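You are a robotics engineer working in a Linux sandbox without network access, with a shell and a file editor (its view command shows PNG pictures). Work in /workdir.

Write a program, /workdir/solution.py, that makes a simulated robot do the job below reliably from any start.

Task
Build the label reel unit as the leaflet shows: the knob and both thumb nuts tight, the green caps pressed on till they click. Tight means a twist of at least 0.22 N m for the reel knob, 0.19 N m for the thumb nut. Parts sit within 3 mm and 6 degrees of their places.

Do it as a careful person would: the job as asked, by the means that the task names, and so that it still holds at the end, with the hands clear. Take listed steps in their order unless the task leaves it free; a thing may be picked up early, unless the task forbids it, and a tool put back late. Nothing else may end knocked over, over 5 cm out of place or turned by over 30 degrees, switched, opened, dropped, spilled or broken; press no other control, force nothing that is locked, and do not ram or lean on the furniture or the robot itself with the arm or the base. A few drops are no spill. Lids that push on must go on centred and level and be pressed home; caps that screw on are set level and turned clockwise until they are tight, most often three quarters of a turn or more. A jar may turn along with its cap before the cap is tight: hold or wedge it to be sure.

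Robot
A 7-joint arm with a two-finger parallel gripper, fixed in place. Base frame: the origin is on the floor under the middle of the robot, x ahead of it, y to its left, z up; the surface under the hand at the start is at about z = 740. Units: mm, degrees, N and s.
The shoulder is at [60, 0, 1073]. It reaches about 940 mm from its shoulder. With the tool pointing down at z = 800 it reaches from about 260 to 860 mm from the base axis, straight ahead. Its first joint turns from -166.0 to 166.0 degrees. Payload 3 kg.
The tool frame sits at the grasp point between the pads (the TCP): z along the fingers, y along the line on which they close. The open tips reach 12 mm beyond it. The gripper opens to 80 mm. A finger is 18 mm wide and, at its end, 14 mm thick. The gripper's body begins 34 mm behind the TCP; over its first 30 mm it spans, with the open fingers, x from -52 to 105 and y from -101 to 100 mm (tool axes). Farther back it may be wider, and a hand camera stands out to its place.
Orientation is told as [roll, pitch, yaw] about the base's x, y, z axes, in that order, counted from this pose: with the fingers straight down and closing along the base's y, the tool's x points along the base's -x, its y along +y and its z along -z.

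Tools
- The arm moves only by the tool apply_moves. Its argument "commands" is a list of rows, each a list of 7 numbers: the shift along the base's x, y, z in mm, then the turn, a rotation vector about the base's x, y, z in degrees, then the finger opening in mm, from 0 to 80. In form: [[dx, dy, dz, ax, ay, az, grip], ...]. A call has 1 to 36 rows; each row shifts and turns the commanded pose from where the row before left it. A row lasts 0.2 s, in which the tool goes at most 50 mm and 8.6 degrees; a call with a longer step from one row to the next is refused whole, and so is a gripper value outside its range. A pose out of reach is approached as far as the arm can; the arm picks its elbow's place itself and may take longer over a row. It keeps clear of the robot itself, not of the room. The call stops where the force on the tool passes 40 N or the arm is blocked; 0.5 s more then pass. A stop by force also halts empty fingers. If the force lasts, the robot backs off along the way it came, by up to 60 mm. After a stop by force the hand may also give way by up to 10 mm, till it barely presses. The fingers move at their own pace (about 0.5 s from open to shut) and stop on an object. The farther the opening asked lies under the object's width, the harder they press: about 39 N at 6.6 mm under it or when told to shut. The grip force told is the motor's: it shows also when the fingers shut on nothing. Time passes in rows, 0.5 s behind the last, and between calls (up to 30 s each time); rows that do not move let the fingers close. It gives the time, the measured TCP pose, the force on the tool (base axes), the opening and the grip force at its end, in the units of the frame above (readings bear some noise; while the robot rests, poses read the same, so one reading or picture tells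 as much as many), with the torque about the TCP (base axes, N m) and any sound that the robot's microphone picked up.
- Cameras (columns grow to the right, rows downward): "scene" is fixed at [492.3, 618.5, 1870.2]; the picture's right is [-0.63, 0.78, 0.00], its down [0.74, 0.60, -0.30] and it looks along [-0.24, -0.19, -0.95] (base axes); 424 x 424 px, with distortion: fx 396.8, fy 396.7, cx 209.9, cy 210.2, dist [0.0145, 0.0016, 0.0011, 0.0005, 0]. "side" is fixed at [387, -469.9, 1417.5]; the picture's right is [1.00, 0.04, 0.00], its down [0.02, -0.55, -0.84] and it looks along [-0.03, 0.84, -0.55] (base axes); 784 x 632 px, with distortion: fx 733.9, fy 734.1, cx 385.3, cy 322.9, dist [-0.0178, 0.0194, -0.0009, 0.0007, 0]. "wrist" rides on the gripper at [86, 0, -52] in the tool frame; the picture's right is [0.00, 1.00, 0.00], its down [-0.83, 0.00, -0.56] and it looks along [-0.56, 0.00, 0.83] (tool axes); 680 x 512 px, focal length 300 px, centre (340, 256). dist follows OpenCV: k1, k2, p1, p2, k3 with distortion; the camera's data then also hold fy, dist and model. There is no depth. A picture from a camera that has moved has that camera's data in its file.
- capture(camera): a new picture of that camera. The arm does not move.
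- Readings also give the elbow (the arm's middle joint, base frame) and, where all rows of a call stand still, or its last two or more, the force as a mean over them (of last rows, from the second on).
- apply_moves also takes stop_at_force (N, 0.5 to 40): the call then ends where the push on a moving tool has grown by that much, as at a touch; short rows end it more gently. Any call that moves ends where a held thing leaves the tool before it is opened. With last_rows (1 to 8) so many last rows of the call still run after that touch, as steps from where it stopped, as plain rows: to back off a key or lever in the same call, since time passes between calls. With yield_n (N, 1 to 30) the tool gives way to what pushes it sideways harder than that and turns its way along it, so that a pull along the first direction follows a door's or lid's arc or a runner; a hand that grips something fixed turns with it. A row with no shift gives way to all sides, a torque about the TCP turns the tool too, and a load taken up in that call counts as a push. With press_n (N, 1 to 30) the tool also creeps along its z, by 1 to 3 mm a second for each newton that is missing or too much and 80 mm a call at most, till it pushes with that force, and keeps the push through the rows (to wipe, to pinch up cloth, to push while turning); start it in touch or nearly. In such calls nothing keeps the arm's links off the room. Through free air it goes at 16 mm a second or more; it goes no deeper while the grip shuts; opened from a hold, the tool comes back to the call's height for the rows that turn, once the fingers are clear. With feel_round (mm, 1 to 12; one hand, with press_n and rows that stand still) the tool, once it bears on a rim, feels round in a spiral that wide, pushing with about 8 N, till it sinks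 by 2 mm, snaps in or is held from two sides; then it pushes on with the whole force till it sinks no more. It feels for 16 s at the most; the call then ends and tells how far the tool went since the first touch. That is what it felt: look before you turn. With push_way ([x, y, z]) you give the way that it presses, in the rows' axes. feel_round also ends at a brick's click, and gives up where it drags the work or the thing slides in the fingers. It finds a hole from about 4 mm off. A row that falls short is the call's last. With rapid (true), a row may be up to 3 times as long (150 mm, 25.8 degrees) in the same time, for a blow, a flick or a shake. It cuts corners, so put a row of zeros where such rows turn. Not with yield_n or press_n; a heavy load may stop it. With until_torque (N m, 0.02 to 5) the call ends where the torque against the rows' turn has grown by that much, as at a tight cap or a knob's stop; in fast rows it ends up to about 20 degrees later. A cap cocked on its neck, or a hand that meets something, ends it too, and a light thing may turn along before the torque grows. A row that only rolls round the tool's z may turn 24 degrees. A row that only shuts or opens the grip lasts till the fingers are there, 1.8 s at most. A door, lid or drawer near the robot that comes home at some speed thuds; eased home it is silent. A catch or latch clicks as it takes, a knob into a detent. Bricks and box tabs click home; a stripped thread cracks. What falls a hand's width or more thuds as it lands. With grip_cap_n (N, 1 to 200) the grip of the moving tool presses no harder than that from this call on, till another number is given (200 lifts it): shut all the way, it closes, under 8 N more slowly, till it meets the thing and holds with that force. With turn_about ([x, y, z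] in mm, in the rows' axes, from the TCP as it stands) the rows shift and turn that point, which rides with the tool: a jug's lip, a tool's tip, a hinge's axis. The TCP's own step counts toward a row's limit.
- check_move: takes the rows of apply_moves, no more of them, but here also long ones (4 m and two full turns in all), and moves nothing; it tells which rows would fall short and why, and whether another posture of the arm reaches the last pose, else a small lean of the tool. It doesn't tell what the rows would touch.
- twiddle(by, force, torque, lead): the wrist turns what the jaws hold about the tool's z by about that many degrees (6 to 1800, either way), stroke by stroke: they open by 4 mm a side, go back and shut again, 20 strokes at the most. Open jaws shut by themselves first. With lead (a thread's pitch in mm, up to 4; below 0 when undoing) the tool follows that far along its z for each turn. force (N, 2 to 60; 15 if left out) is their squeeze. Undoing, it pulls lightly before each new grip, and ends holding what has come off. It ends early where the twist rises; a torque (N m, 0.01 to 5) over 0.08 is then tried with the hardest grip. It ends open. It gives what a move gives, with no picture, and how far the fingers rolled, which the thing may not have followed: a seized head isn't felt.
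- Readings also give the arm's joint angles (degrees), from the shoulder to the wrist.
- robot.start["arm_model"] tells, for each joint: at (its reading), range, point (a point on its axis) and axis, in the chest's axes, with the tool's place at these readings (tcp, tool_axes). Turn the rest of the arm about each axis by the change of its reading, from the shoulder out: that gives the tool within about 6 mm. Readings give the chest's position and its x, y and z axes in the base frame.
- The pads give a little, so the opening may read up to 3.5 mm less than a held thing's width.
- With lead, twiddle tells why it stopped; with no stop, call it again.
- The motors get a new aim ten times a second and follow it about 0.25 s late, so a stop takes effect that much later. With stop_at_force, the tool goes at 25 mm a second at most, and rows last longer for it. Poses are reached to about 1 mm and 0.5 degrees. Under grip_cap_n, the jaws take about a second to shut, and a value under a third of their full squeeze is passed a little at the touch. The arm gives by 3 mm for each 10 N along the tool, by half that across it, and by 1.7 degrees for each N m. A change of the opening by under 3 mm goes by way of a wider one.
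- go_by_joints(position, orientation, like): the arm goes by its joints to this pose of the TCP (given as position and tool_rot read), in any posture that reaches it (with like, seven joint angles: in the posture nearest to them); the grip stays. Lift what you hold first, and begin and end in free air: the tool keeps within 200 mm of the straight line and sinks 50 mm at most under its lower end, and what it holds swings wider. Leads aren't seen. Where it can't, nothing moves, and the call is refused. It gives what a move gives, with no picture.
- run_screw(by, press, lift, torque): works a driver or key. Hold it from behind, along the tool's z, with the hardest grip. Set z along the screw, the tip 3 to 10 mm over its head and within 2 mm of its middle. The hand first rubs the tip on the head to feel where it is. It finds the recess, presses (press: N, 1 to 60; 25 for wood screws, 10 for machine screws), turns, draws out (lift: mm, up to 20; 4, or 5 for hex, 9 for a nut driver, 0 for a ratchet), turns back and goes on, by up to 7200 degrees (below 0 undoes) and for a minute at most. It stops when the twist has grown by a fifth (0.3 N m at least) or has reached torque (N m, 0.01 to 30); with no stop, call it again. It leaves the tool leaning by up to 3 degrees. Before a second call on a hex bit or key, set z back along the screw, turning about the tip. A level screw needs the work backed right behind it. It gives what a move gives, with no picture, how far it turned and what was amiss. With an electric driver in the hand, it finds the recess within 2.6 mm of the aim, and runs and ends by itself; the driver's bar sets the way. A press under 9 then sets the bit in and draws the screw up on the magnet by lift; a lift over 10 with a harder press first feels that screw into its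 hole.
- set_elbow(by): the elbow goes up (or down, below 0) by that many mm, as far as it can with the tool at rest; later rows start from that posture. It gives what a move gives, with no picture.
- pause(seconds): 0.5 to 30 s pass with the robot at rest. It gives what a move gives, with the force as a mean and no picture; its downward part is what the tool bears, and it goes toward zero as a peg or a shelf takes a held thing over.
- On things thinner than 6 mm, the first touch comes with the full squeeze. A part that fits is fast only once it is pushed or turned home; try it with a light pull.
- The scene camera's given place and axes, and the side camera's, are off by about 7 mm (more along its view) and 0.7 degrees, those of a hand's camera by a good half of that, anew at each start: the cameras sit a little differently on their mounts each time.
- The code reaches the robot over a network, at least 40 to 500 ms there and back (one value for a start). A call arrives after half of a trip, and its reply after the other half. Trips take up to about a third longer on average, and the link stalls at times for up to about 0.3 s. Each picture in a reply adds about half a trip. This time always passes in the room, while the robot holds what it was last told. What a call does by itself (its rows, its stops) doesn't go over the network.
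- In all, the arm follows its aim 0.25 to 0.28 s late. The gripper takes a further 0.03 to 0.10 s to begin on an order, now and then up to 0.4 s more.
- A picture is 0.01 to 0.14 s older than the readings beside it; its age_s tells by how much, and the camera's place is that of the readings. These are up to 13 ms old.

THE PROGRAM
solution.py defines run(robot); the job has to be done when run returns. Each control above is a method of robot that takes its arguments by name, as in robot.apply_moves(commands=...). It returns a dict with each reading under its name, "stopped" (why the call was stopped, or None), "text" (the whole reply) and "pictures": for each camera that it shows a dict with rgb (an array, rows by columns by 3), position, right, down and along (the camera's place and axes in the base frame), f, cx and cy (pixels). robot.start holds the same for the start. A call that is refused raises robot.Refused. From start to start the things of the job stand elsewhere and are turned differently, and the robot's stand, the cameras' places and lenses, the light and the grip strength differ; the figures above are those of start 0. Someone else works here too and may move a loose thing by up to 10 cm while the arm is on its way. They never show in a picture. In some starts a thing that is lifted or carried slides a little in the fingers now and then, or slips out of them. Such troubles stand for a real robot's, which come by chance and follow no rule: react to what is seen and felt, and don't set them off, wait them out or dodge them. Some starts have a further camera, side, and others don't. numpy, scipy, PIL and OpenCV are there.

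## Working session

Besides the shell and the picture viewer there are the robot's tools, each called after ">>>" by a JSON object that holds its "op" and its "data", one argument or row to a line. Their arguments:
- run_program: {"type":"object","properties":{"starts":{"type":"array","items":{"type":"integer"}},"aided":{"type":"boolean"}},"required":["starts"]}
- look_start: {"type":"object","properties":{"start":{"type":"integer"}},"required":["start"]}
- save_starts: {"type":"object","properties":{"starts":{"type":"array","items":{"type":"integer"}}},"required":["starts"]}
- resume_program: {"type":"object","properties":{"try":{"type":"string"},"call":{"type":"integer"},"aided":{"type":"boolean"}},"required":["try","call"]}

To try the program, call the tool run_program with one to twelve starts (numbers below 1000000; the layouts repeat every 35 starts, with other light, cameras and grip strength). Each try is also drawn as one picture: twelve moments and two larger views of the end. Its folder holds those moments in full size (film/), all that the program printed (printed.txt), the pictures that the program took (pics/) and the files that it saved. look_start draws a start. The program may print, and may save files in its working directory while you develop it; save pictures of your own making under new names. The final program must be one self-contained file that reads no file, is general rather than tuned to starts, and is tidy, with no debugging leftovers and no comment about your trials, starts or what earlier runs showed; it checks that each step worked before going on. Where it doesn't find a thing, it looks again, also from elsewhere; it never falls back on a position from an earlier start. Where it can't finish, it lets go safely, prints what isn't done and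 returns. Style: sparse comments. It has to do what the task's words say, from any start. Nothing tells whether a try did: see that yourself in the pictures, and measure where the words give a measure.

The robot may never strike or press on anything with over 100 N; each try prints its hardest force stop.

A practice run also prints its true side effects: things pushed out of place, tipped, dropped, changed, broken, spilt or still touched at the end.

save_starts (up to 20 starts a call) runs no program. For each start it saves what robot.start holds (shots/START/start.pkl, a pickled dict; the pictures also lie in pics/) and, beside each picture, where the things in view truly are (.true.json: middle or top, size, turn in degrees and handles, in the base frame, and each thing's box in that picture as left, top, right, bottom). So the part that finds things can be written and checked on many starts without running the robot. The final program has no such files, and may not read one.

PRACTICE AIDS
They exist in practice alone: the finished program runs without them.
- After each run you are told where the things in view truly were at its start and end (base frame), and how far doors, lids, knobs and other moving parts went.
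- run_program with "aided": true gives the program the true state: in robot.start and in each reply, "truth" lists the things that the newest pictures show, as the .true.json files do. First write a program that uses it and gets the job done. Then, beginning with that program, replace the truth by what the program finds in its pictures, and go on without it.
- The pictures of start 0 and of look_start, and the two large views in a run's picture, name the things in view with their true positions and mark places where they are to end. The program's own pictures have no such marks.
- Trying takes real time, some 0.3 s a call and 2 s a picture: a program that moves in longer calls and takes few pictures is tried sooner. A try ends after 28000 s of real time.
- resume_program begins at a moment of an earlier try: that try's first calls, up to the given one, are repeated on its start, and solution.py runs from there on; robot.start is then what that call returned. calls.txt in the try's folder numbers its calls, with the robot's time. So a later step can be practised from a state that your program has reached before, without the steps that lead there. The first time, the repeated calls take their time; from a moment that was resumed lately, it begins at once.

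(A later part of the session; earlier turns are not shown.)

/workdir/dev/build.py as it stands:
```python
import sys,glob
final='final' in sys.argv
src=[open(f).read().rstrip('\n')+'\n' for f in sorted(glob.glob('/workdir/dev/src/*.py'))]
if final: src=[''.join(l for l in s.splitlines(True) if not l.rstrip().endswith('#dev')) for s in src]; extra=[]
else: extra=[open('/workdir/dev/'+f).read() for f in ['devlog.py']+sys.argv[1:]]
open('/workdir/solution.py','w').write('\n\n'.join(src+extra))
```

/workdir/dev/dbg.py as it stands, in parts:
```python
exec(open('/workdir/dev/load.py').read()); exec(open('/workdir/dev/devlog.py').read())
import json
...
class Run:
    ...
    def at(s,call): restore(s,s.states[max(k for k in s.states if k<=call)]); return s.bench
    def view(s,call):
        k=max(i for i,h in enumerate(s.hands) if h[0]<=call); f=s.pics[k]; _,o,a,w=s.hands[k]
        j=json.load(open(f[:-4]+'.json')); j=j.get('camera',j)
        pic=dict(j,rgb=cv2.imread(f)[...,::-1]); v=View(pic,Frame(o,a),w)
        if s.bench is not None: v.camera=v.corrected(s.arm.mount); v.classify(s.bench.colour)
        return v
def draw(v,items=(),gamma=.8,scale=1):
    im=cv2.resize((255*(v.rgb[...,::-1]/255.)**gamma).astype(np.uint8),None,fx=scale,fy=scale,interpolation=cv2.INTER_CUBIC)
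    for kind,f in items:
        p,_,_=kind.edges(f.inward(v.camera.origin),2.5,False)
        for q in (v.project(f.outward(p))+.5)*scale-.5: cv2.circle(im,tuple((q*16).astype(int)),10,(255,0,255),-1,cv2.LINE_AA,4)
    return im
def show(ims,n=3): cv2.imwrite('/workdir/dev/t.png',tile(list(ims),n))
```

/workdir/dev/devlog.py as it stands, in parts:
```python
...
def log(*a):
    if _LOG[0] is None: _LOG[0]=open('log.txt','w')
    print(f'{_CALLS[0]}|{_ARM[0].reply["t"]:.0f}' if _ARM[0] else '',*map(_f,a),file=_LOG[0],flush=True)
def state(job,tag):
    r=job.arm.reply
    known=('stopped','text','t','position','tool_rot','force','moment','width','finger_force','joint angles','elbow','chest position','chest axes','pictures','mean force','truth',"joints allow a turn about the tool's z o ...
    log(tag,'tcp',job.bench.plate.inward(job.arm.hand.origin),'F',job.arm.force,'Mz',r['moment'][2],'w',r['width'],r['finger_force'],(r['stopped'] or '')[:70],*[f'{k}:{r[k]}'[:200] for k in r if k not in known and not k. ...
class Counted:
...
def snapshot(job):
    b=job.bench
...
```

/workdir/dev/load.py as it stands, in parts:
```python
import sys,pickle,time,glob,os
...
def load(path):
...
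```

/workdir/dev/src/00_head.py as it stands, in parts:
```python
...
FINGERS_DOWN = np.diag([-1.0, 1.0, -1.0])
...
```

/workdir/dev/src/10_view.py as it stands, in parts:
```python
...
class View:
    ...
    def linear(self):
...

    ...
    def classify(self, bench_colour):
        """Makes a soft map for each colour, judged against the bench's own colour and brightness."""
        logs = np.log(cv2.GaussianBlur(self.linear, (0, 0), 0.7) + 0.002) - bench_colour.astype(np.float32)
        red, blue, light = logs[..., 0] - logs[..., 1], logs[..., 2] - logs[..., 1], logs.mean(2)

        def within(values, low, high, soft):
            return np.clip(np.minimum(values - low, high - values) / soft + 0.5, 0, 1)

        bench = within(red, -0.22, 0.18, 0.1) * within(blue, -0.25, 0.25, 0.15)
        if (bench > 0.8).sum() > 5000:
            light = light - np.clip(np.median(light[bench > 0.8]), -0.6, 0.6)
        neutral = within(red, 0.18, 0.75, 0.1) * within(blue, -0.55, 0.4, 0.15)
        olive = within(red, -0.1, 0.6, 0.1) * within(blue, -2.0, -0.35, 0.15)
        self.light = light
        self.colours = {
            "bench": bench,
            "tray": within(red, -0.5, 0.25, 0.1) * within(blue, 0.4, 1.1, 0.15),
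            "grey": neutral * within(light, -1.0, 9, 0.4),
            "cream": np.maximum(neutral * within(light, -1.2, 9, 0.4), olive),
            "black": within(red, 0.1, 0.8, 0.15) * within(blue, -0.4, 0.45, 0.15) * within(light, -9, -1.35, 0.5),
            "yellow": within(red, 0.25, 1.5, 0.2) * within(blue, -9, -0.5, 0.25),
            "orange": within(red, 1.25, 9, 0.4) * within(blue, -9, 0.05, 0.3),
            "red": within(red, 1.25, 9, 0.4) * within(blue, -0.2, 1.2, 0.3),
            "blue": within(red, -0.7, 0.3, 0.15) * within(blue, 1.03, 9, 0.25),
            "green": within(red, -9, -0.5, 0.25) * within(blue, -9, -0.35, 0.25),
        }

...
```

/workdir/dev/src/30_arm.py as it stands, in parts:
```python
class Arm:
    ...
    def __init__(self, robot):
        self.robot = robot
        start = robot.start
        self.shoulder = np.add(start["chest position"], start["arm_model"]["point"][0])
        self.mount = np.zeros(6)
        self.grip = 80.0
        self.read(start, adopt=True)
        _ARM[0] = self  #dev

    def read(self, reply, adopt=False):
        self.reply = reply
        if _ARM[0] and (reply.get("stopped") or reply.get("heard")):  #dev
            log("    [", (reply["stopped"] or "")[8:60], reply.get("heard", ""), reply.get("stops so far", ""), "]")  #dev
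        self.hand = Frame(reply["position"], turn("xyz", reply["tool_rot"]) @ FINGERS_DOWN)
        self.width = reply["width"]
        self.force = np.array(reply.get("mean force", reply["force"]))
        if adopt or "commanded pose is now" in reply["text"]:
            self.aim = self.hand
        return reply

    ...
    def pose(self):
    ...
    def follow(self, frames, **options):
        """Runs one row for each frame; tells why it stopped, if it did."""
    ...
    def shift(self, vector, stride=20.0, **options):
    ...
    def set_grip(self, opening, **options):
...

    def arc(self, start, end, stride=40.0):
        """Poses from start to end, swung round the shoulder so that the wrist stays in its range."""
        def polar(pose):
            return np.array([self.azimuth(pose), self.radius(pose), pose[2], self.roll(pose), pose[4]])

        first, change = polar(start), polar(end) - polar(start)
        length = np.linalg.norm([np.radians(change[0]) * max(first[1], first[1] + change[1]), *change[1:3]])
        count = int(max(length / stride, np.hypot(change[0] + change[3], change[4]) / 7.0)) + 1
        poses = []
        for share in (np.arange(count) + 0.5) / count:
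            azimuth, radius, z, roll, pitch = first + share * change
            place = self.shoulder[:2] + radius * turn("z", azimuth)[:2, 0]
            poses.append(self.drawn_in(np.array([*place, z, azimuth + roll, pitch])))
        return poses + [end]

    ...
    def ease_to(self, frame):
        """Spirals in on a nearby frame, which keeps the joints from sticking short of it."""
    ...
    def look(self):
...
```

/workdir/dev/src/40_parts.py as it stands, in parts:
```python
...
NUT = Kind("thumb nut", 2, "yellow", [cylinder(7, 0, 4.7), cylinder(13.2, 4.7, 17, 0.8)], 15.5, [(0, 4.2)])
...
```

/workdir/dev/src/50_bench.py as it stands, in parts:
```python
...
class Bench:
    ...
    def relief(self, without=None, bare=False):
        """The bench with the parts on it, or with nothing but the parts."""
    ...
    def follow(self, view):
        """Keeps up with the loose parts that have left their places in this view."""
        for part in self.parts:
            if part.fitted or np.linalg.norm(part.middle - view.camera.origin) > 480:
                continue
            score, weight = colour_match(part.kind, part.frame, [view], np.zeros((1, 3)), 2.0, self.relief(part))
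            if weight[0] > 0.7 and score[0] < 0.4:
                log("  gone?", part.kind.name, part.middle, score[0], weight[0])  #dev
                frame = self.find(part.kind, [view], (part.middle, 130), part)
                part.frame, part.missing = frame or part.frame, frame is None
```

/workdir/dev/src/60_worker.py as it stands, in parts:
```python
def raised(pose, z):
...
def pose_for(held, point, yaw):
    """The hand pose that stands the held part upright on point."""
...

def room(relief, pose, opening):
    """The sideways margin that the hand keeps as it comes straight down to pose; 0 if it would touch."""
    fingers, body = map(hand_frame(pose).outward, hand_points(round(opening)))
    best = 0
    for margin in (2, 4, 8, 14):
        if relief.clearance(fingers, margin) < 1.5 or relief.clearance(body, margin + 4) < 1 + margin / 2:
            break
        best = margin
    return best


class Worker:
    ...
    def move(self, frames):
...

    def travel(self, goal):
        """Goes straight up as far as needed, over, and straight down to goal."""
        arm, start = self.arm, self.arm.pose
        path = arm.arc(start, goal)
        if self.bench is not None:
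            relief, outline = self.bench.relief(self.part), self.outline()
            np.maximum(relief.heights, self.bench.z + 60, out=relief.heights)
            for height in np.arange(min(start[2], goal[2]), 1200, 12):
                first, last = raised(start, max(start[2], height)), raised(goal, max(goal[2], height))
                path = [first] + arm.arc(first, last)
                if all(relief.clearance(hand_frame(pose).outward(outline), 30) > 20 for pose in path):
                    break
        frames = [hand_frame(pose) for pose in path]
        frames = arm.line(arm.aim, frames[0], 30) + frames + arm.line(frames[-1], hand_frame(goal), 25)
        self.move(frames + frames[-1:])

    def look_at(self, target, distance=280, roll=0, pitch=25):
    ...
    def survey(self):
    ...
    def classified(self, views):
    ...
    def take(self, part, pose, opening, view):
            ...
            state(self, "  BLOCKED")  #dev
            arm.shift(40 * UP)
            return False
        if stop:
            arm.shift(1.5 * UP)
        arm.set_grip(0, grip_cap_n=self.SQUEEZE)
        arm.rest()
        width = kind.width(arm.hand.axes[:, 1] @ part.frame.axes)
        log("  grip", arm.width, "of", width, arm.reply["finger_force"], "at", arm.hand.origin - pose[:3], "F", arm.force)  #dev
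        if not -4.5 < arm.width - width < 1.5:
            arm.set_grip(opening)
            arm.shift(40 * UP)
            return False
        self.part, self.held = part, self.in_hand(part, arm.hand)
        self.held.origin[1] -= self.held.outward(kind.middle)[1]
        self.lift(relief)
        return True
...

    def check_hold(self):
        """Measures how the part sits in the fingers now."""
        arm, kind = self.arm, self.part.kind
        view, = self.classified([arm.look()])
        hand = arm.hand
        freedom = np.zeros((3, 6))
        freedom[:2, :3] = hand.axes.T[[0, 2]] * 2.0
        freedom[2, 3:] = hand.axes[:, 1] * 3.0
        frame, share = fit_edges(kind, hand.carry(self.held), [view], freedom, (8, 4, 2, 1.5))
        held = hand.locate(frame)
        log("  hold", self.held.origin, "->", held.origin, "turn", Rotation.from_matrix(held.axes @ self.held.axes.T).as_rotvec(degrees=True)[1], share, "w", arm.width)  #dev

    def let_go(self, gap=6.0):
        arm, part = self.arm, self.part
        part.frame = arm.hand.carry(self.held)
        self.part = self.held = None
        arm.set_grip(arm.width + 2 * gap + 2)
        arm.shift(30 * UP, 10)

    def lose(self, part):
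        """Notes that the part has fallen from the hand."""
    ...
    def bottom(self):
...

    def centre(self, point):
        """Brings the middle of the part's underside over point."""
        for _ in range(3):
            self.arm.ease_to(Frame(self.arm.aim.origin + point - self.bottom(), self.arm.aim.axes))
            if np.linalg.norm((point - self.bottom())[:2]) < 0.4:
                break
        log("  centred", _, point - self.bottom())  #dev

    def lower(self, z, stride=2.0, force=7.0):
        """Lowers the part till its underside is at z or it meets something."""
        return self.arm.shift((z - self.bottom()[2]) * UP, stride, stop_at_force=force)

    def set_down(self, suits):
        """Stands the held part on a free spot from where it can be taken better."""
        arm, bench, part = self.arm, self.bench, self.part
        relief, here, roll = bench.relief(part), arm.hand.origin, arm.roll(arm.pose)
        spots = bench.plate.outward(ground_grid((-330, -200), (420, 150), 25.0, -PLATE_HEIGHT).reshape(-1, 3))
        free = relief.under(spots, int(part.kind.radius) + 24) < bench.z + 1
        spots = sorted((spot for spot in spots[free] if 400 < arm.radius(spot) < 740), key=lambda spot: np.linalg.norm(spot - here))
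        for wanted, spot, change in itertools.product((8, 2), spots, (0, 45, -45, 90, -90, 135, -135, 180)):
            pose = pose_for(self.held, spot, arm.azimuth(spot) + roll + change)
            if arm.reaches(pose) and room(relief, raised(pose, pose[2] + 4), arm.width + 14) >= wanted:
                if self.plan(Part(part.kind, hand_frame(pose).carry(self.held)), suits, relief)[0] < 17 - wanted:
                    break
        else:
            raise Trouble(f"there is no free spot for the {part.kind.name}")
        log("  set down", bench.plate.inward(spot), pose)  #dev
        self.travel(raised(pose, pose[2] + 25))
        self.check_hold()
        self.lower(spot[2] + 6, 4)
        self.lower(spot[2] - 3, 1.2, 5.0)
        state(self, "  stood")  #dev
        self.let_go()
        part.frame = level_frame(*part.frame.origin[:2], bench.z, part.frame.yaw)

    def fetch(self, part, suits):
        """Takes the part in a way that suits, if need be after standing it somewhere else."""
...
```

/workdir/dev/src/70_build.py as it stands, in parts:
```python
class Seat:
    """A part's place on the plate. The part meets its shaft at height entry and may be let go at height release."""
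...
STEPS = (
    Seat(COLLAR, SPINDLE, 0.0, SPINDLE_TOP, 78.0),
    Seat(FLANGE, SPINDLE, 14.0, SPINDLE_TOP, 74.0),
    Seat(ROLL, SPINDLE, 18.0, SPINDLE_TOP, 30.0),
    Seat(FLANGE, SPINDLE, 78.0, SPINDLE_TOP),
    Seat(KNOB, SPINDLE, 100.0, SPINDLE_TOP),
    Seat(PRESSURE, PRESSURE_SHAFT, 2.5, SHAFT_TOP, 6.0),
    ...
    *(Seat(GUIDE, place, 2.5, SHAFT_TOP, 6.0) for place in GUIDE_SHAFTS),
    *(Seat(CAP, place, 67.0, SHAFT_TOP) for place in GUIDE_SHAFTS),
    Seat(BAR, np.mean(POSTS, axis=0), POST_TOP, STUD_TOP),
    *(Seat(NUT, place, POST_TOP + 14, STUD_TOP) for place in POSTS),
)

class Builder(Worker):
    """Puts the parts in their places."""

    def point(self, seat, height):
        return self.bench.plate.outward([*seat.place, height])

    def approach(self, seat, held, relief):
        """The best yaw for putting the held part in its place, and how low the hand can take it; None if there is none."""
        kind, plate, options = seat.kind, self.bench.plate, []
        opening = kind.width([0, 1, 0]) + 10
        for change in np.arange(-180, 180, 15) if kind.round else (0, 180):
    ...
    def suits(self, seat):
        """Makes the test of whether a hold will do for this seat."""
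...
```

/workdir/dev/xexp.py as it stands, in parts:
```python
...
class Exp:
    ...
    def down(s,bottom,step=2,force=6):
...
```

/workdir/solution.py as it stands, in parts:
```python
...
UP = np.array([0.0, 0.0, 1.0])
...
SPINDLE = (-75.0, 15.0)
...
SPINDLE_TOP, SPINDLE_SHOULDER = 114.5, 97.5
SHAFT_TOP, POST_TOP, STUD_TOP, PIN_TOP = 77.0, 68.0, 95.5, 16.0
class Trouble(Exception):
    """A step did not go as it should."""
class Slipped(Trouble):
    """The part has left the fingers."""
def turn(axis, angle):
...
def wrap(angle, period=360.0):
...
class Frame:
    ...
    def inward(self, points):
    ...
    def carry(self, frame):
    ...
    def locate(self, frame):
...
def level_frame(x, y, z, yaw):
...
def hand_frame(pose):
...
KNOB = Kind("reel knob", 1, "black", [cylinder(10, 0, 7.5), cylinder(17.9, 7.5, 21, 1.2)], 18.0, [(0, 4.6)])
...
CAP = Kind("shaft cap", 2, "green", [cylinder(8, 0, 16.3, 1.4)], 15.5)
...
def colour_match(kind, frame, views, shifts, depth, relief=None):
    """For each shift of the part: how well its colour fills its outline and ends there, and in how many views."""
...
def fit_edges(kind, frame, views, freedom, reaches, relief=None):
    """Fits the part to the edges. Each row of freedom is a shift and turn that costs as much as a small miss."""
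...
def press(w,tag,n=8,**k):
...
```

```bash
cd /workdir/dev
grep -A3 -e '^19[3-9]' ../runs/014_start1/log.txt | head -8 | cut -c1-200; python3 - <<'E'
exec(open('/workdir/dev/dbg.py').read())
r=Run('014_start1'); b=r.at(193); ims=[draw(r.view(c),[(p.kind,p.frame) for p in b.parts]) for c in (196,200)]
h=b.relief().heights; im=cv2.applyColorMap(np.clip(np.sqrt(h-b.z+.01)*20,0,255).astype(np.uint8),cv2.COLORMAP_TURBO)//2+(b.bare*120).astype(np.uint8)[...,None]
ims.append(im[::-1][:,60:740])
r=Run('014_start0'); b=r.at(61); ims+=[draw(r.view(64),[(p.kind,p.frame) for p in b.parts if p.kind is not NUT]),draw(r.view(75)),draw(r.view(98))]
show(ims)
E
```

```text
193|518 == thumb nut
197|523   plan 0.05 [408.7 -215.0 -4.5] pitch 0.00 roll -3.13 42.42 True
200|529   near 0.93 0.89 [0.4 0.1 0.0] -0.00
202|533     [ in row 9: the force on the tool changed by as much a   ]
202|533   BLOCKED tcp [409.6 -214.9 5.1] F [-0.4 0.5 0.4] Mz 0.00 w 41.90 0.20 stopped in row 9: the force on the tool changed by as much as was aske
```

View /workdir/dev/t.png

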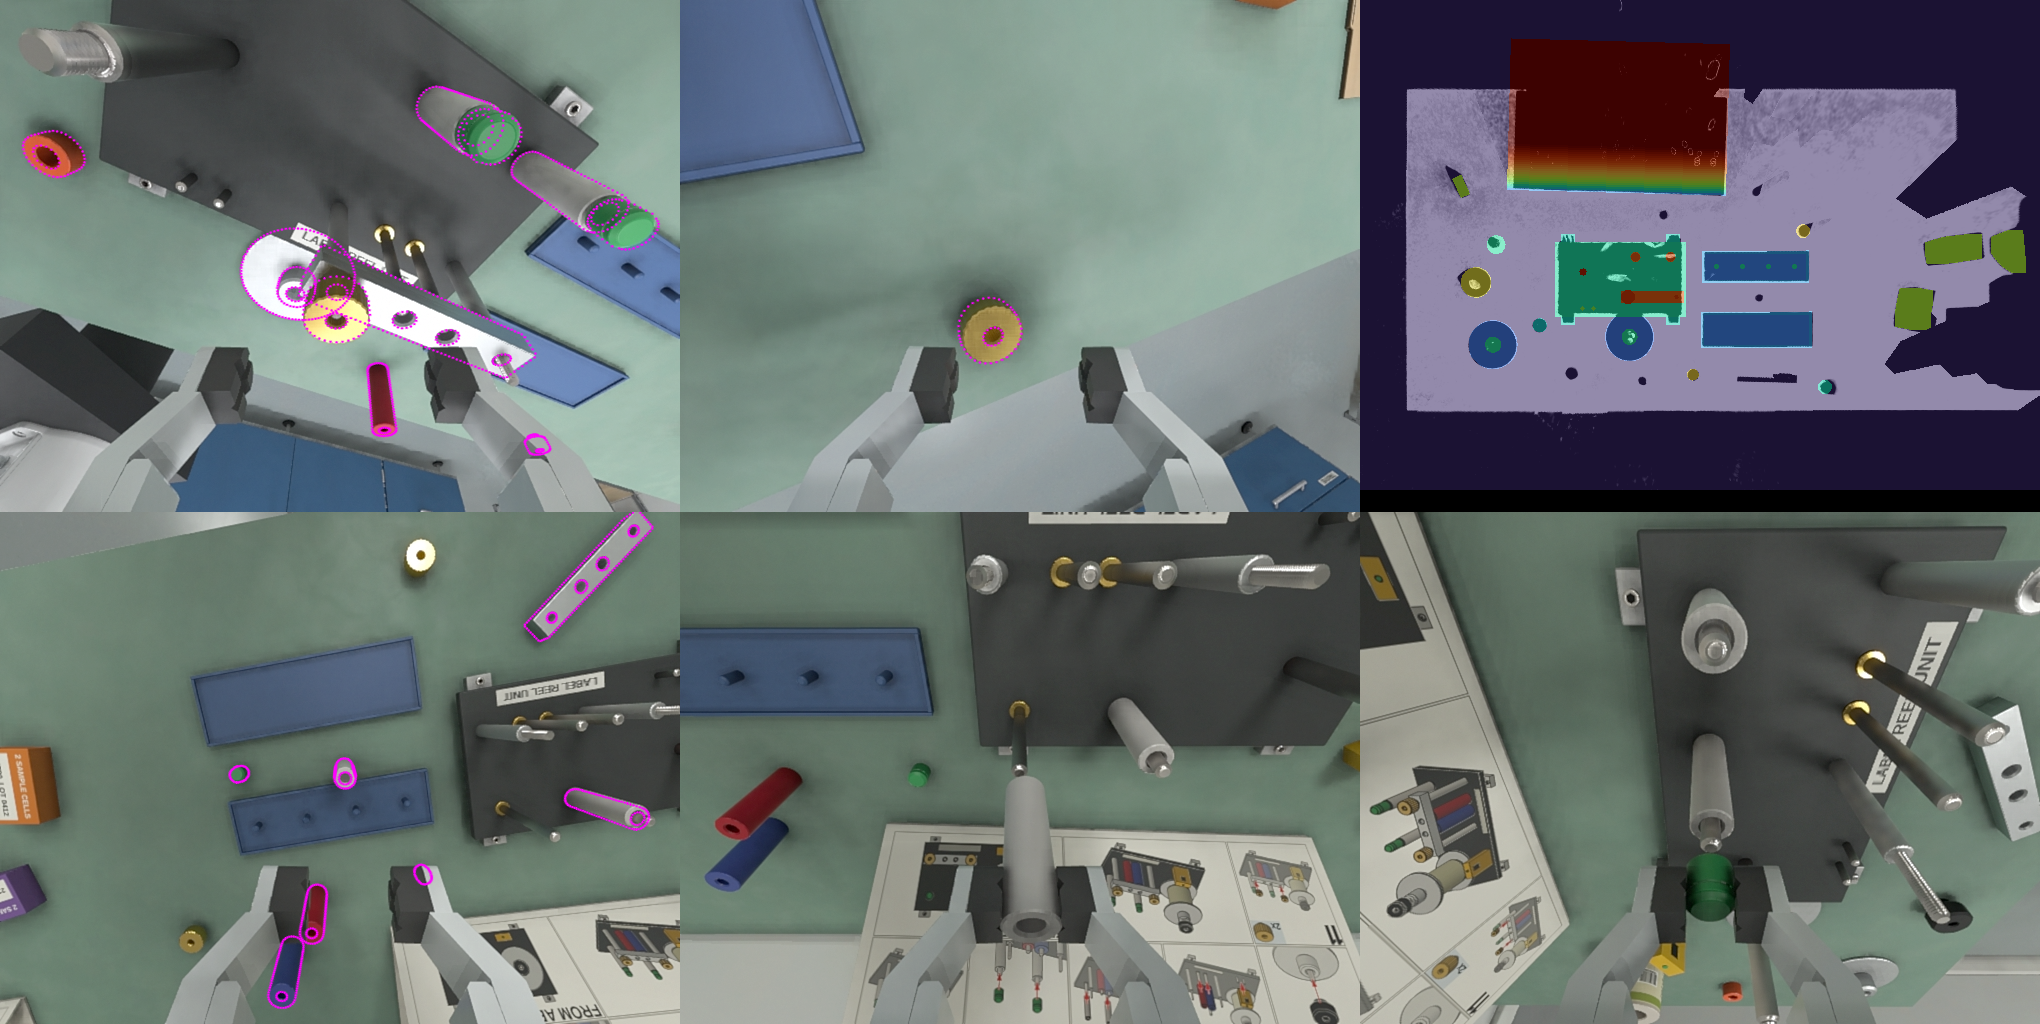

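```bash
cd /workdir/dev; python3 - <<'E'
exec(open('/workdir/dev/dbg.py').read())
r=Run('014_start1')
for c,o,a,w in r.hands[-22:-8]: print(c,o,Rotation.from_matrix(a@FINGERS_DOWN).as_euler('ZYX',degrees=True),w)
E
sed -n 186,200p ../runs/014_start1/calls.txt | tr '\n' ';'
```

```text
162 [580.6 236.4 878.5] [-45.    0.9   0. ] 21.4
170 [581.2 237.7 873.2] [-45.5   0.8  -0. ] 31.7
173 [370.6 250.7 941.5] [39.1 24.8 -0. ] 31.7
176 [360.6 243.6 794.3] [37.6 -0.1 -0. ] 42.4
184 [547.3 270.5 878.5] [45.1 -0.2  0.2] 25.6
193 [548.4 271.3 888.6] [-106.9    0.3   -0.5] 60.0
197 [582.1 230.6 906.6] [-140.4    3.4   -0.2] 60.0
200 [ 698.2 -132.8  793.4] [-139.8   18.5   20.1] 42.4
206 [ 709.2 -137.2  941.5] [-140.4    3.3    0.1] 42.1
209 [ 697.8 -134.5  795.2] [-139.9   18.4   20.1] 42.1
215 [ 708.  -137.3  941.8] [-140.5    3.6    0. ] 42.1
218 [ 699.9 -133.1  795.7] [-139.6   18.3   20.3] 42.1
224 [ 710.1 -135.7  941.3] [-140.6    3.5   -0.1] 42.1
227 [ 699.  -133.3  795.9] [-139.9   18.6   20.1] 42.1
186 386.2 s apply_moves;187 389.2 s apply_moves;188 391.8 s apply_moves;189 454.4 s twiddle;190 515.4 s twiddle;191 516.8 s apply_moves;192 517.9 s pause;193 518.0 s capture;194 520.8 s apply_moves;195 521.6 s apply_moves;196 522.6 s pause;197 522.7 s capture;198 528.3 s apply_moves;199 529.4 s pause;200 529.5 s capture;
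```

```bash
cd /workdir/dev; python3 - <<'E'
s=open('/workdir/dev/src/30_arm.py').read()
s=s.replace('''        first, change = polar(start), polar(end) - polar(start)
''','''        first = polar(start)
        first[3] = wrap(first[3] + self.reply["joint angles"][6]) - self.reply["joint angles"][6]
        change = polar(end) - first
''')
s=s.replace('''        self.grip = 80.0
''','''        self.grip, self.sounds = 80.0, ""
''')
s=s.replace('''        self.width = reply["width"]
''','''        self.width = reply["width"]
        self.sounds += " " + str(reply.get("heard", ""))
''')
s=s.replace('''    def arc(self''','''    def press(self, force, rows=8, **options):
        """Pushes straight down with this force."""
        rows = self.rows([self.aim] * rows)
        stop = self.read(self.robot.apply_moves(commands=rows, press_n=force, push_way=[0, 0, -1], **options), True)["stopped"]
        if stop and "left the tool" in stop:
            raise Slipped("a part slipped out of the fingers")

    def is_at(self, frame):
        twist = Rotation.from_matrix(frame.axes @ self.hand.axes.T).magnitude()
        return np.linalg.norm(frame.origin - self.hand.origin) < 6 and twist < np.radians(2)

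    def arc(self''')
s=s.replace('''        if _ARM[0] and (reply.get("stopped") or reply.get("heard")):  #dev''','''        if _ARM[0] and (reply.get("stopped") and "as was asked" not in reply["stopped"] or reply.get("heard")):  #dev''')
s=s.replace('(reply["stopped"] or "")[8:60]','(reply["stopped"] or "")[8:90]')
open('/workdir/dev/src/30_arm.py','w').write(s)

s=open('/workdir/dev/src/10_view.py').read()
s=s.replace('''        self.light = light
''','''        glare = within(self.linear[..., :2].min(2), 0.8, 9, 0.1)
        self.light = light
''')
s=s.replace('''"yellow": within(red, 0.25, 1.5, 0.2) * within(blue, -9, -0.5, 0.25),''','''"yellow": np.maximum(within(red, 0.25, 1.5, 0.2) * within(blue, -9, -0.5, 0.25), glare),''')
s=s.replace('''"grey": neutral * within(light, -1.0, 9, 0.4),''','''"grey": np.maximum(neutral * within(light, -1.0, 9, 0.4), glare),''')
open('/workdir/dev/src/10_view.py','w').write(s)

s=open('/workdir/dev/src/60_worker.py').read()
s=s.replace('''    def travel(self, goal):
        """Goes straight up as far as needed, over, and straight down to goal."""
''','''    def travel(self, goal):
        for _ in range(3):
            self.move(self.route(goal))
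            if self.arm.is_at(hand_frame(goal)):
                return
            log("  NOT THERE", self.arm.hand.origin - goal[:3], self.arm.reply["joint angles"])  #dev
            self.arm.aim = self.arm.hand
        raise Trouble("the arm does not reach its goal")

    def route(self, goal):
        """Frames that lead straight up as far as needed, over, and straight down to goal."""
''')
s=s.replace('''        self.move(frames + frames[-1:])
''','''        return frames + frames[-1:]
''')
s=s.replace('''"at", arm.hand.origin - pose[:3], "F", arm.force)  #dev''','''"at", arm.hand.origin - pose[:3], "j", np.round(arm.reply["joint angles"]).astype(int).tolist().__repr__())  #dev''')
a=s.index('    def check_hold(self'); b=s.index('    def let_go(self')
s=s[:a]+'''    def check_hold(self):
        """Measures how the part sits in the fingers now."""
        arm, kind = self.arm, self.part.kind
        view, = self.classified([arm.look()])
        keep_hold(kind, self.held)  #dev
        self.held = seen_hold(kind, self.held, view)

'''+s[b:]
a=s.index('    def centre(self'); b=s.index('    def lower(self')
s=s[:a]+'''    def centre(self, point):
        """Brings the middle of the part's underside to point."""
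        for tolerance in (0.5, 0.8, 1.2):
            self.arm.ease_to(Frame(self.arm.aim.origin + point - self.bottom(), self.arm.aim.axes))
            log("  centred", point - self.bottom())  #dev
            if np.linalg.norm((point - self.bottom())[:2]) < tolerance:
                break

'''+s[b:]
s=s.replace('''def room(relief''','''def seen_hold(kind, held, view):
    """The part's place in the hand as the view shows it; it stays as it was unless the view clearly says otherwise."""
    hand = view.hand
    freedom = np.zeros((3, 6))
    freedom[:2, :3] = hand.axes.T[[0, 2]] * 0.5
    freedom[2, 3:] = hand.axes[:, 1]
    frame, share = fit_edges(kind, hand.carry(held), [view], freedom, (3, 2, 1.5))
    wide, wide_share = fit_edges(kind, hand.carry(held), [view], 4 * freedom, (14, 8, 4, 2, 1.5))
    log("  hold", hand.locate(frame).origin - held.origin, share, hand.locate(wide).origin - held.origin, wide_share)  #dev
    return hand.locate(wide) if wide_share > share + 0.2 else held


def room(relief''')
s=s.replace('''        self.travel(raised(pose, pose[2] + 25))
        self.check_hold()
        self.lower(spot[2] + 6, 4)
        self.lower(spot[2] - 3, 1.2, 5.0)''','''        self.travel(raised(pose, pose[2] + 25))
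        self.check_hold()
        if not self.lower(spot[2] + 6, 3):
            self.lower(spot[2] - 3, 1.2, 5.0)''')
open('/workdir/dev/src/60_worker.py','w').write(s)

s=open('/workdir/dev/src/50_bench.py').read()
s=s.replace('''            if weight[0] > 0.7 and score[0] < 0.4:''','''            if weight[0] > 0.7 and score[0] > 0.7:
                part.missing = False
            elif weight[0] > 0.7 and score[0] < 0.4:''')
open('/workdir/dev/src/50_bench.py','w').write(s)

s=open('/workdir/dev/src/70_build.py').read()
s=s.replace('Seat(CAP, place, 67.0, SHAFT_TOP)','Seat(CAP, place, 67.5, SHAFT_TOP)').replace('Seat(KNOB, SPINDLE, 100.0, SPINDLE_TOP)','Seat(KNOB, SPINDLE, 107.5, SPINDLE_TOP)').replace('Seat(NUT, place, POST_TOP + 14, STUD_TOP)','Seat(NUT, place, 88.0, STUD_TOP)')
s=s.replace('''

class Builder''','''# For each threaded part: its pitch, the twist to tighten it with in N m, and its height when it is home.
THREADS = {KNOB: (1.25, 0.32, 100.0), NUT: (1.0, 0.28, 82.0)}


class Builder''')
s+='''
    def frame(self, seat, height):
        return self.bench.plate.carry(level_frame(*seat.place, height, seat.yaw))

    def height(self):
        return self.bottom()[2] - self.bench.plate.origin[2]

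    def insert(self, seat):
        """Lowers the held part on to its shaft, feeling for the way where it catches."""
        arm, base = self.arm, self.bench.plate.origin[2]
        for _ in range(2):
            yaw, lowest = self.approach(seat, self.held, self.bench.relief(self.part))
            self.travel(pose_for(self.held, self.point(seat, seat.entry + 18), yaw))
            held = self.held
            self.check_hold()
            if self.held is held:
                break
            if not self.suits(seat)(self.held):
                raise Trouble(f"the {seat.kind.name} has shifted in the fingers")
        self.centre(self.point(seat, seat.entry + 6))
        lands = lowest <= seat.height
        for attempt in range(5):
            stop = self.lower(base + lowest - 3 * lands, 2.0 if self.height() > seat.entry - 25 else 3.0, 8.0)
            log("  down", self.bench.plate.inward(self.bottom()), "want", lowest, bool(stop))  #dev
            if not stop or self.height() < lowest + 2.5:
                return
            if attempt == 0 or not lands and attempt < 3:
                arm.press(7, 6, yield_n=1.5)
            else:
                arm.press(8, feel_round=4)
            state(self, "  pressed")  #dev
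            if self.height() < lowest + 2.5:
                return
        arm.shift((seat.entry + 15 - self.height()) * UP, 3)
        raise Trouble(f"the {seat.kind.name} does not go on")

    def sight_seat(self, seat, heights):
        """At which of these heights a picture shows the part on its shaft; None if at none."""
        kind, relief = seat.kind, self.bench.relief(self.step_part)
        view, = self.classified([self.arm.look()])
        frame = self.frame(seat, heights[0])
        scores, seen = colour_match(kind, frame, [view], (heights - heights[0])[:, None] * UP, 1.5)
        start = self.frame(seat, heights[scores.argmax()])
        fit, share = fit_edges(kind, start, [view], np.diag([0.1, 0.1, 2.0, 0, 0, 0])[:3], (3, 2, 1.5))
        nominal, share0 = fit_edges(kind, self.frame(seat, seat.height), [view], np.diag([0.1, 0.1, 2.0, 0, 0, 0])[:3], (3, 2, 1.5))
        log("  seat", seat.height, "best", heights[scores.argmax()], scores.max(), self.bench.plate.inward(fit.origin) - [*seat.place, seat.height], share,  #dev
            "nominal", np.interp(seat.height, heights, scores), self.bench.plate.inward(nominal.origin)[2] - seat.height, share0)  #dev

    def snap_on(self, seat):
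        """Presses the held cap till it clicks."""
        for force in (10, 14, 18):
            if "snap" not in self.arm.sounds:
                self.arm.press(force)
        log("  cap", "snap" in self.arm.sounds, self.height())  #dev
        self.let_go(4)

    def tighten(self, seat):
        """Screws the part down from where it sits on its thread."""
        arm, (lead, twist, home) = self.arm, THREADS[seat.kind]
        self.part = self.held = None
        for _ in range(6):
            reply = arm.read(self.robot.twiddle(by=1440, force=15, torque=twist, lead=lead), adopt=True)
            state(self, "  twiddle")  #dev
            if reply["stopped"]:
                break
        log(reply["text"].split("chest axes")[1][50:])  #dev
        arm.set_grip(0, grip_cap_n=200)
        for k in range(2):
            state(self, "  gripped")  #dev
            arm.follow([Frame(arm.aim.origin, turn("z", -1.0 * k) @ arm.aim.axes) for k in range(1, 21)], until_torque=twist)
            state(self, "  proof")  #dev
            break
        arm.set_grip(arm.width + 14)
        arm.shift(30 * UP, 10)

    def fit(self, seat):
        kind = seat.kind
        log("==", kind.name)  #dev
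        for _ in range(10):
            parts = [part for part in self.bench.parts if part.kind is kind and not part.fitted]
            if not parts:
                raise Trouble(f"no {kind.name} was found")
            part = self.step_part = parts[0]
            try:
                self.fetch(part, self.suits(seat))
                self.arm.sounds = ""
                self.insert(seat)
            except Slipped:
                self.lose(part)
                continue
            if kind in THREADS:
                self.tighten(seat)
            elif kind is CAP:
                self.snap_on(seat)
            else:
                self.let_go(4)
            self.sight_seat(seat, np.arange(seat.height - 9, seat.entry, 1.0))
            part.frame, part.fitted = self.frame(seat, THREADS[kind][2] if kind in THREADS else seat.height), True
            snapshot(self)  #dev
            return
        raise Trouble(f"the {kind.name} keeps slipping")


def run(robot):
    robot = Counted(robot)  #dev
    builder = Builder(robot)
    try:
        builder.survey()
        snapshot(builder)  #dev
        for seat in STEPS:
            builder.fit(seat)
        builder.arm.shift(60 * UP)
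        log("ALL DONE")  #dev
    except Exception:
        log(traceback.format_exc())  #dev
'''
open('/workdir/dev/src/70_build.py','w').write(s)
open('/workdir/dev/devlog.py','a').write('''_HOLDS=[]
def keep_hold(kind,held):
    _HOLDS.append((_CALLS[0],kind.name,held.origin.copy(),held.axes.copy())); pickle.dump(_HOLDS,open('holds.pkl','wb'))
''')
E
python3 build.py; python3 -c "import ast;ast.parse(open('/workdir/solution.py').read())"
```

```text
(no output)
```

>>> {"op": "run_program", "data": {
  "starts": [0,1,3,4,5,6]
}}

```text
start 0: the program ran to its end; ended at 707 s after 221 calls; force stops 0; side effects: none; picture: runs/015_start0/film.png
truly, at the start (base frame, mm): spacer collar middle [70.0, 741.0, 747.0], turned -79.0 degrees; reel flange middle [179.0, 589.0, 751.0], turned 164.0 degrees; reel flange middle [-16.0, 602.0, 751.0], turned 156.0 degrees; small label roll middle [214.0, 757.0, 770.0], turned -132.0 degrees; label sensor middle [239.0, 676.0, 763.0], turned -16.0 degrees; drive roller middle [681.0, 366.0, 772.0], turned 87.0 degrees; pressure roller middle [610.0, 351.0, 772.0], turned 142.0 degrees; guide roller middle [535.0, 69.0, 772.0], turned 48.0 degrees; guide roller middle [475.0, 294.0, 772.0], turned 50.0 degrees; bearing bar middle [200.0, 374.0, 747.0], turned 173.0 degrees; reel knob middle [68.0, 467.0, 750.0], turned -62.0 degrees; thumb nut middle [278.0, 238.0, 748.0], turned -53.0 degrees; thumb nut middle [729.0, 267.0, 748.0], turned -153.0 degrees; shaft cap middle [522.0, 430.0, 748.0], turned 19.0 degrees; shaft cap middle [542.0, 209.0, 748.0], turned -158.0 degrees; small parts tray middle [436.0, 221.0, 744.0], turned -45.0 degrees
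truly, at the end (base frame, mm): spacer collar middle [272.0, 547.0, 767.0], turned -100.0 degrees; reel flange middle [272.0, 547.0, 785.0], turned 96.0 degrees; reel flange middle [271.0, 547.0, 849.0], turned 103.0 degrees; small label roll middle [272.0, 547.0, 808.0], turned -162.0 degrees; label sensor middle [239.0, 676.0, 763.0], turned -16.0 degrees; drive roller middle [684.0, 291.0, 753.0], turned -29.0 degrees; pressure roller middle [343.0, 405.0, 794.0], turned -113.0 degrees; guide roller middle [535.0, 69.0, 772.0], turned 48.0 degrees; guide roller middle [475.0, 294.0, 772.0], turned 50.0 degrees; bearing bar middle [200.0, 374.0, 747.0], turned 173.0 degrees; reel knob middle [272.0, 547.0, 870.0], turned -143.0 degrees; thumb nut middle [278.0, 238.0, 748.0], turned -53.0 degrees; thumb nut middle [729.0, 267.0, 748.0], turned -153.0 degrees; shaft cap middle [522.0, 430.0, 748.0], turned 19.0 degrees; shaft cap middle [542.0, 209.0, 748.0], turned -158.0 degrees; roller tray middle [523.0, 310.0, 750.0], turned -45.0 degrees

start 1: the program ran to its end; ended at 1452 s after 388 calls; force stops 0; side effects: none; picture: runs/015_start1/film.png
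truly, at the start (base frame, mm): spacer collar middle [382.0, 356.0, 747.0], turned 152.0 degrees; reel flange middle [493.0, 213.0, 751.0], turned 141.0 degrees; reel flange middle [289.0, 395.0, 751.0], turned -150.0 degrees; small label roll middle [353.0, 507.0, 770.0], turned -127.0 degrees; label sensor middle [468.0, 664.0, 763.0], turned -111.0 degrees; drive roller middle [888.0, 117.0, 772.0], turned 163.0 degrees; pressure roller middle [529.0, 70.0, 772.0], turned -19.0 degrees; guide roller middle [731.0, 86.0, 772.0], turned -135.0 degrees; guide roller middle [876.0, 240.0, 772.0], turned -144.0 degrees; bearing bar middle [627.0, -33.0, 747.0], turned -47.0 degrees; reel knob middle [435.0, 533.0, 750.0], turned 168.0 degrees; thumb nut middle [698.0, -134.0, 748.0], turned 59.0 degrees; thumb nut middle [361.0, 244.0, 748.0], turned 42.0 degrees; shaft cap middle [713.0, 337.0, 748.0], turned -176.0 degrees; shaft cap middle [449.0, 133.0, 748.0], turned 7.0 degrees
truly, at the end (base frame, mm): spacer collar middle [519.0, 371.0, 767.0], turned -171.0 degrees; reel flange middle [519.0, 370.0, 785.0], turned 163.0 degrees; reel flange middle [519.0, 370.0, 849.0], turned -164.0 degrees; small label roll middle [519.0, 370.0, 808.0], turned -142.0 degrees; label sensor middle [475.0, 312.0, 783.0], turned -45.0 degrees; drive roller middle [573.0, 246.0, 794.0], turned -85.0 degrees; pressure roller middle [591.0, 228.0, 794.0], turned -72.0 degrees; guide roller middle [664.0, 268.0, 794.0], turned -97.0 degrees; guide roller middle [614.0, 317.0, 794.0], turned -32.0 degrees; bearing bar middle [581.0, 237.0, 835.0], turned -45.0 degrees; reel knob middle [519.0, 371.0, 870.0], turned 132.0 degrees; thumb nut middle [616.0, 203.0, 850.0], turned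 86.0 degrees; thumb nut middle [547.0, 272.0, 850.0], turned 23.0 degrees; shaft cap middle [664.0, 268.0, 835.0], turned 139.0 degrees; shaft cap middle [614.0, 317.0, 835.0], turned 15.0 degrees; roller tray middle [770.0, 134.0, 750.0], turned -45.0 degrees

start 3: the program ran to its end; ended at 1410 s after 422 calls; force stops 0; side effects: none; picture: runs/015_start3/film.png
truly, at the start (base frame, mm): spacer collar middle [362.0, 605.0, 747.0], turned -84.0 degrees; reel flange middle [285.0, 403.0, 751.0], turned -98.0 degrees; reel flange middle [186.0, 520.0, 751.0], turned 41.0 degrees; small label roll middle [421.0, 793.0, 770.0], turned 122.0 degrees; label sensor middle [376.0, 544.0, 763.0], turned 73.0 degrees; drive roller middle [844.0, 64.0, 772.0], turned 48.0 degrees; pressure roller middle [904.0, 240.0, 772.0], turned 50.0 degrees; guide roller middle [676.0, 213.0, 772.0], turned -99.0 degrees; guide roller middle [833.0, 370.0, 772.0], turned 43.0 degrees; bearing bar middle [383.0, 314.0, 747.0], turned -147.0 degrees; reel knob middle [375.0, 673.0, 750.0], turned -135.0 degrees; thumb nut middle [488.0, 301.0, 748.0], turned -56.0 degrees; thumb nut middle [452.0, 224.0, 748.0], turned -153.0 degrees; shaft cap middle [722.0, 363.0, 748.0], turned 141.0 degrees; shaft cap middle [495.0, 182.0, 748.0], turned -133.0 degrees
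truly, at the end (base frame, mm): spacer collar middle [484.0, 477.0, 767.0], turned -91.0 degrees; reel flange middle [483.0, 477.0, 785.0], turned -113.0 degrees; reel flange middle [483.0, 476.0, 849.0], turned 10.0 degrees; small label roll middle [483.0, 477.0, 808.0], turned 129.0 degrees; label sensor middle [439.0, 418.0, 783.0], turned 135.0 degrees; drive roller middle [537.0, 352.0, 794.0], turned 11.0 degrees; pressure roller middle [555.0, 334.0, 794.0], turned 5.0 degrees; guide roller middle [629.0, 375.0, 794.0], turned -77.0 degrees; guide roller middle [579.0, 423.0, 794.0], turned 155.0 degrees; bearing bar middle [546.0, 343.0, 835.0], turned 135.0 degrees; reel knob middle [484.0, 477.0, 870.0], turned 175.0 degrees; thumb nut middle [581.0, 309.0, 850.0], turned -77.0 degrees; thumb nut middle [512.0, 378.0, 850.0], turned -167.0 degrees; shaft cap middle [579.0, 424.0, 835.0], turned 123.0 degrees; shaft cap middle [629.0, 374.0, 835.0], turned -142.0 degrees; roller tray middle [735.0, 240.0, 750.0], turned -45.0 degrees

start 4: the program ran to its end; ended at 893 s after 355 calls; force stops 0; side effects: none; picture: runs/015_start4/film.png
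truly, at the start (base frame, mm): spacer collar middle [756.0, 293.0, 747.0], turned 20.0 degrees; reel flange middle [526.0, 99.0, 751.0], turned 74.0 degrees; reel flange middle [787.0, 163.0, 751.0], turned 165.0 degrees; small label roll middle [678.0, 207.0, 770.0], turned 90.0 degrees; label sensor middle [595.0, 250.0, 763.0], turned -155.0 degrees; drive roller middle [867.0, -250.0, 772.0], turned -95.0 degrees; pressure roller middle [879.0, -297.0, 772.0], turned 171.0 degrees; guide roller middle [578.0, -294.0, 777.0], turned -87.0 degrees; guide roller middle [814.0, -400.0, 772.0], turned 166.0 degrees; bearing bar middle [829.0, -47.0, 747.0], turned 94.0 degrees; reel knob middle [702.0, 302.0, 750.0], turned 84.0 degrees; thumb nut middle [623.0, -5.0, 748.0], turned -12.0 degrees; thumb nut middle [503.0, -127.0, 748.0], turned -148.0 degrees; shaft cap middle [818.0, -194.0, 748.0], turned 162.0 degrees; shaft cap middle [824.0, -248.0, 748.0], turned 140.0 degrees; small parts tray middle [556.0, -292.0, 744.0], turned -91.0 degrees
truly, at the end (base frame, mm): spacer collar middle [729.0, 45.0, 767.0], turned -19.0 degrees; reel flange middle [729.0, 45.0, 785.0], turned 58.0 degrees; reel flange middle [729.0, 45.0, 849.0], turned 151.0 degrees; small label roll middle [729.0, 44.0, 808.0], turned 75.0 degrees; label sensor middle [656.0, 35.0, 783.0], turned -90.0 degrees; drive roller middle [679.0, -81.0, 794.0], turned 10.0 degrees; pressure roller middle [679.0, -106.0, 794.0], turned 133.0 degrees; guide roller middle [759.0, -130.0, 794.0], turned -57.0 degrees; guide roller middle [759.0, -61.0, 794.0], turned -59.0 degrees; bearing bar middle [829.0, -47.0, 747.0], turned 94.0 degrees; reel knob middle [729.0, 45.0, 870.0], turned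 32.0 degrees; thumb nut middle [623.0, -5.0, 748.0], turned -12.0 degrees; thumb nut middle [503.0, -127.0, 748.0], turned -148.0 degrees; shaft cap middle [759.0, -130.0, 835.0], turned 169.0 degrees; shaft cap middle [759.0, -60.0, 835.0], turned -164.0 degrees; leaflet middle [995.0, 45.0, 873.0], turned -89.0 degrees

start 5: the program ran to its end; ended at 1349 s after 434 calls; force stops 0; side effects: none; picture: runs/015_start5/film.png
truly, at the start (base frame, mm): spacer collar middle [357.0, 325.0, 747.0], turned 18.0 degrees; reel flange middle [298.0, 597.0, 751.0], turned -74.0 degrees; reel flange middle [191.0, 464.0, 751.0], turned -11.0 degrees; small label roll middle [368.0, 493.0, 770.0], turned 141.0 degrees; label sensor middle [562.0, 496.0, 763.0], turned -28.0 degrees; drive roller middle [695.0, 276.0, 772.0], turned -158.0 degrees; pressure roller middle [549.0, 184.0, 772.0], turned 21.0 degrees; guide roller middle [619.0, -9.0, 772.0], turned -159.0 degrees; guide roller middle [899.0, 254.0, 772.0], turned -88.0 degrees; bearing bar middle [469.0, 170.0, 747.0], turned 153.0 degrees; reel knob middle [452.0, 551.0, 750.0], turned 33.0 degrees; thumb nut middle [471.0, 268.0, 748.0], turned 48.0 degrees; thumb nut middle [791.0, 251.0, 748.0], turned 151.0 degrees; shaft cap middle [597.0, 26.0, 748.0], turned 147.0 degrees; shaft cap middle [573.0, 51.0, 748.0], turned 16.0 degrees
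truly, at the end (base frame, mm): spacer collar middle [484.0, 405.0, 767.0], turned 18.0 degrees; reel flange middle [483.0, 406.0, 849.0], turned -97.0 degrees; reel flange middle [484.0, 406.0, 785.0], turned -31.0 degrees; small label roll middle [483.0, 406.0, 808.0], turned 126.0 degrees; label sensor middle [440.0, 347.0, 783.0], turned 135.0 degrees; drive roller middle [537.0, 281.0, 794.0], turned 171.0 degrees; pressure roller middle [556.0, 264.0, 794.0], turned 29.0 degrees; guide roller middle [629.0, 303.0, 794.0], turned -115.0 degrees; guide roller middle [579.0, 352.0, 794.0], turned 54.0 degrees; bearing bar middle [546.0, 273.0, 835.0], turned 135.0 degrees; reel knob middle [484.0, 406.0, 870.0], turned 1.0 degrees; thumb nut middle [581.0, 238.0, 850.0], turned 23.0 degrees; thumb nut middle [512.0, 307.0, 850.0], turned 144.0 degrees; shaft cap middle [629.0, 303.0, 835.0], turned -101.0 degrees; shaft cap middle [579.0, 353.0, 835.0], turned 30.0 degrees; roller tray middle [735.0, 169.0, 750.0], turned -45.0 degrees

start 6: the program ran to its end; ended at 172 s after 73 calls; force stops 0; side effects: none; picture: runs/015_start6/film.png
truly, at the start (base frame, mm): spacer collar middle [457.0, 477.0, 747.0], turned 61.0 degrees; reel flange middle [275.0, 235.0, 751.0], turned -37.0 degrees; reel flange middle [222.0, 381.0, 751.0], turned -64.0 degrees; small label roll middle [407.0, 419.0, 770.0], turned 84.0 degrees; label sensor middle [583.0, 384.0, 763.0], turned -118.0 degrees; drive roller middle [512.0, 93.0, 772.0], turned -9.0 degrees; pressure roller middle [592.0, -88.0, 772.0], turned -139.0 degrees; guide roller middle [426.0, 151.0, 772.0], turned -162.0 degrees; guide roller middle [752.0, 189.0, 772.0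], turned -173.0 degrees; bearing bar middle [427.0, 79.0, 747.0], turned 136.0 degrees; reel knob middle [165.0, 466.0, 750.0], turned -112.0 degrees; thumb nut middle [410.0, 220.0, 748.0], turned 166.0 degrees; thumb nut middle [666.0, 323.0, 748.0], turned 21.0 degrees; shaft cap middle [904.0, 24.0, 748.0], turned 122.0 degrees; shaft cap middle [849.0, -9.0, 748.0], turned 104.0 degrees
truly, at the end (base frame, mm): spacer collar middle [457.0, 477.0, 747.0], turned 61.0 degrees; reel flange middle [275.0, 235.0, 751.0], turned -37.0 degrees; reel flange middle [222.0, 381.0, 751.0], turned -64.0 degrees; small label roll middle [407.0, 419.0, 770.0], turned 84.0 degrees; label sensor middle [583.0, 384.0, 763.0], turned -118.0 degrees; drive roller middle [512.0, 93.0, 772.0], turned -9.0 degrees; pressure roller middle [592.0, -88.0, 772.0], turned -139.0 degrees; guide roller middle [426.0, 151.0, 772.0], turned -162.0 degrees; guide roller middle [752.0, 189.0, 772.0], turned -173.0 degrees; bearing bar middle [427.0, 79.0, 747.0], turned 136.0 degrees; reel knob middle [165.0, 466.0, 750.0], turned -112.0 degrees; thumb nut middle [410.0, 220.0, 748.0], turned 166.0 degrees; thumb nut middle [666.0, 323.0, 748.0], turned 21.0 degrees; shaft cap middle [904.0, 24.0, 748.0], turned 122.0 degrees; shaft cap middle [849.0, -9.0, 748.0], turned 104.0 degrees; leaflet middle [707.0, 473.0, 873.0], turned -44.0 degrees
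```

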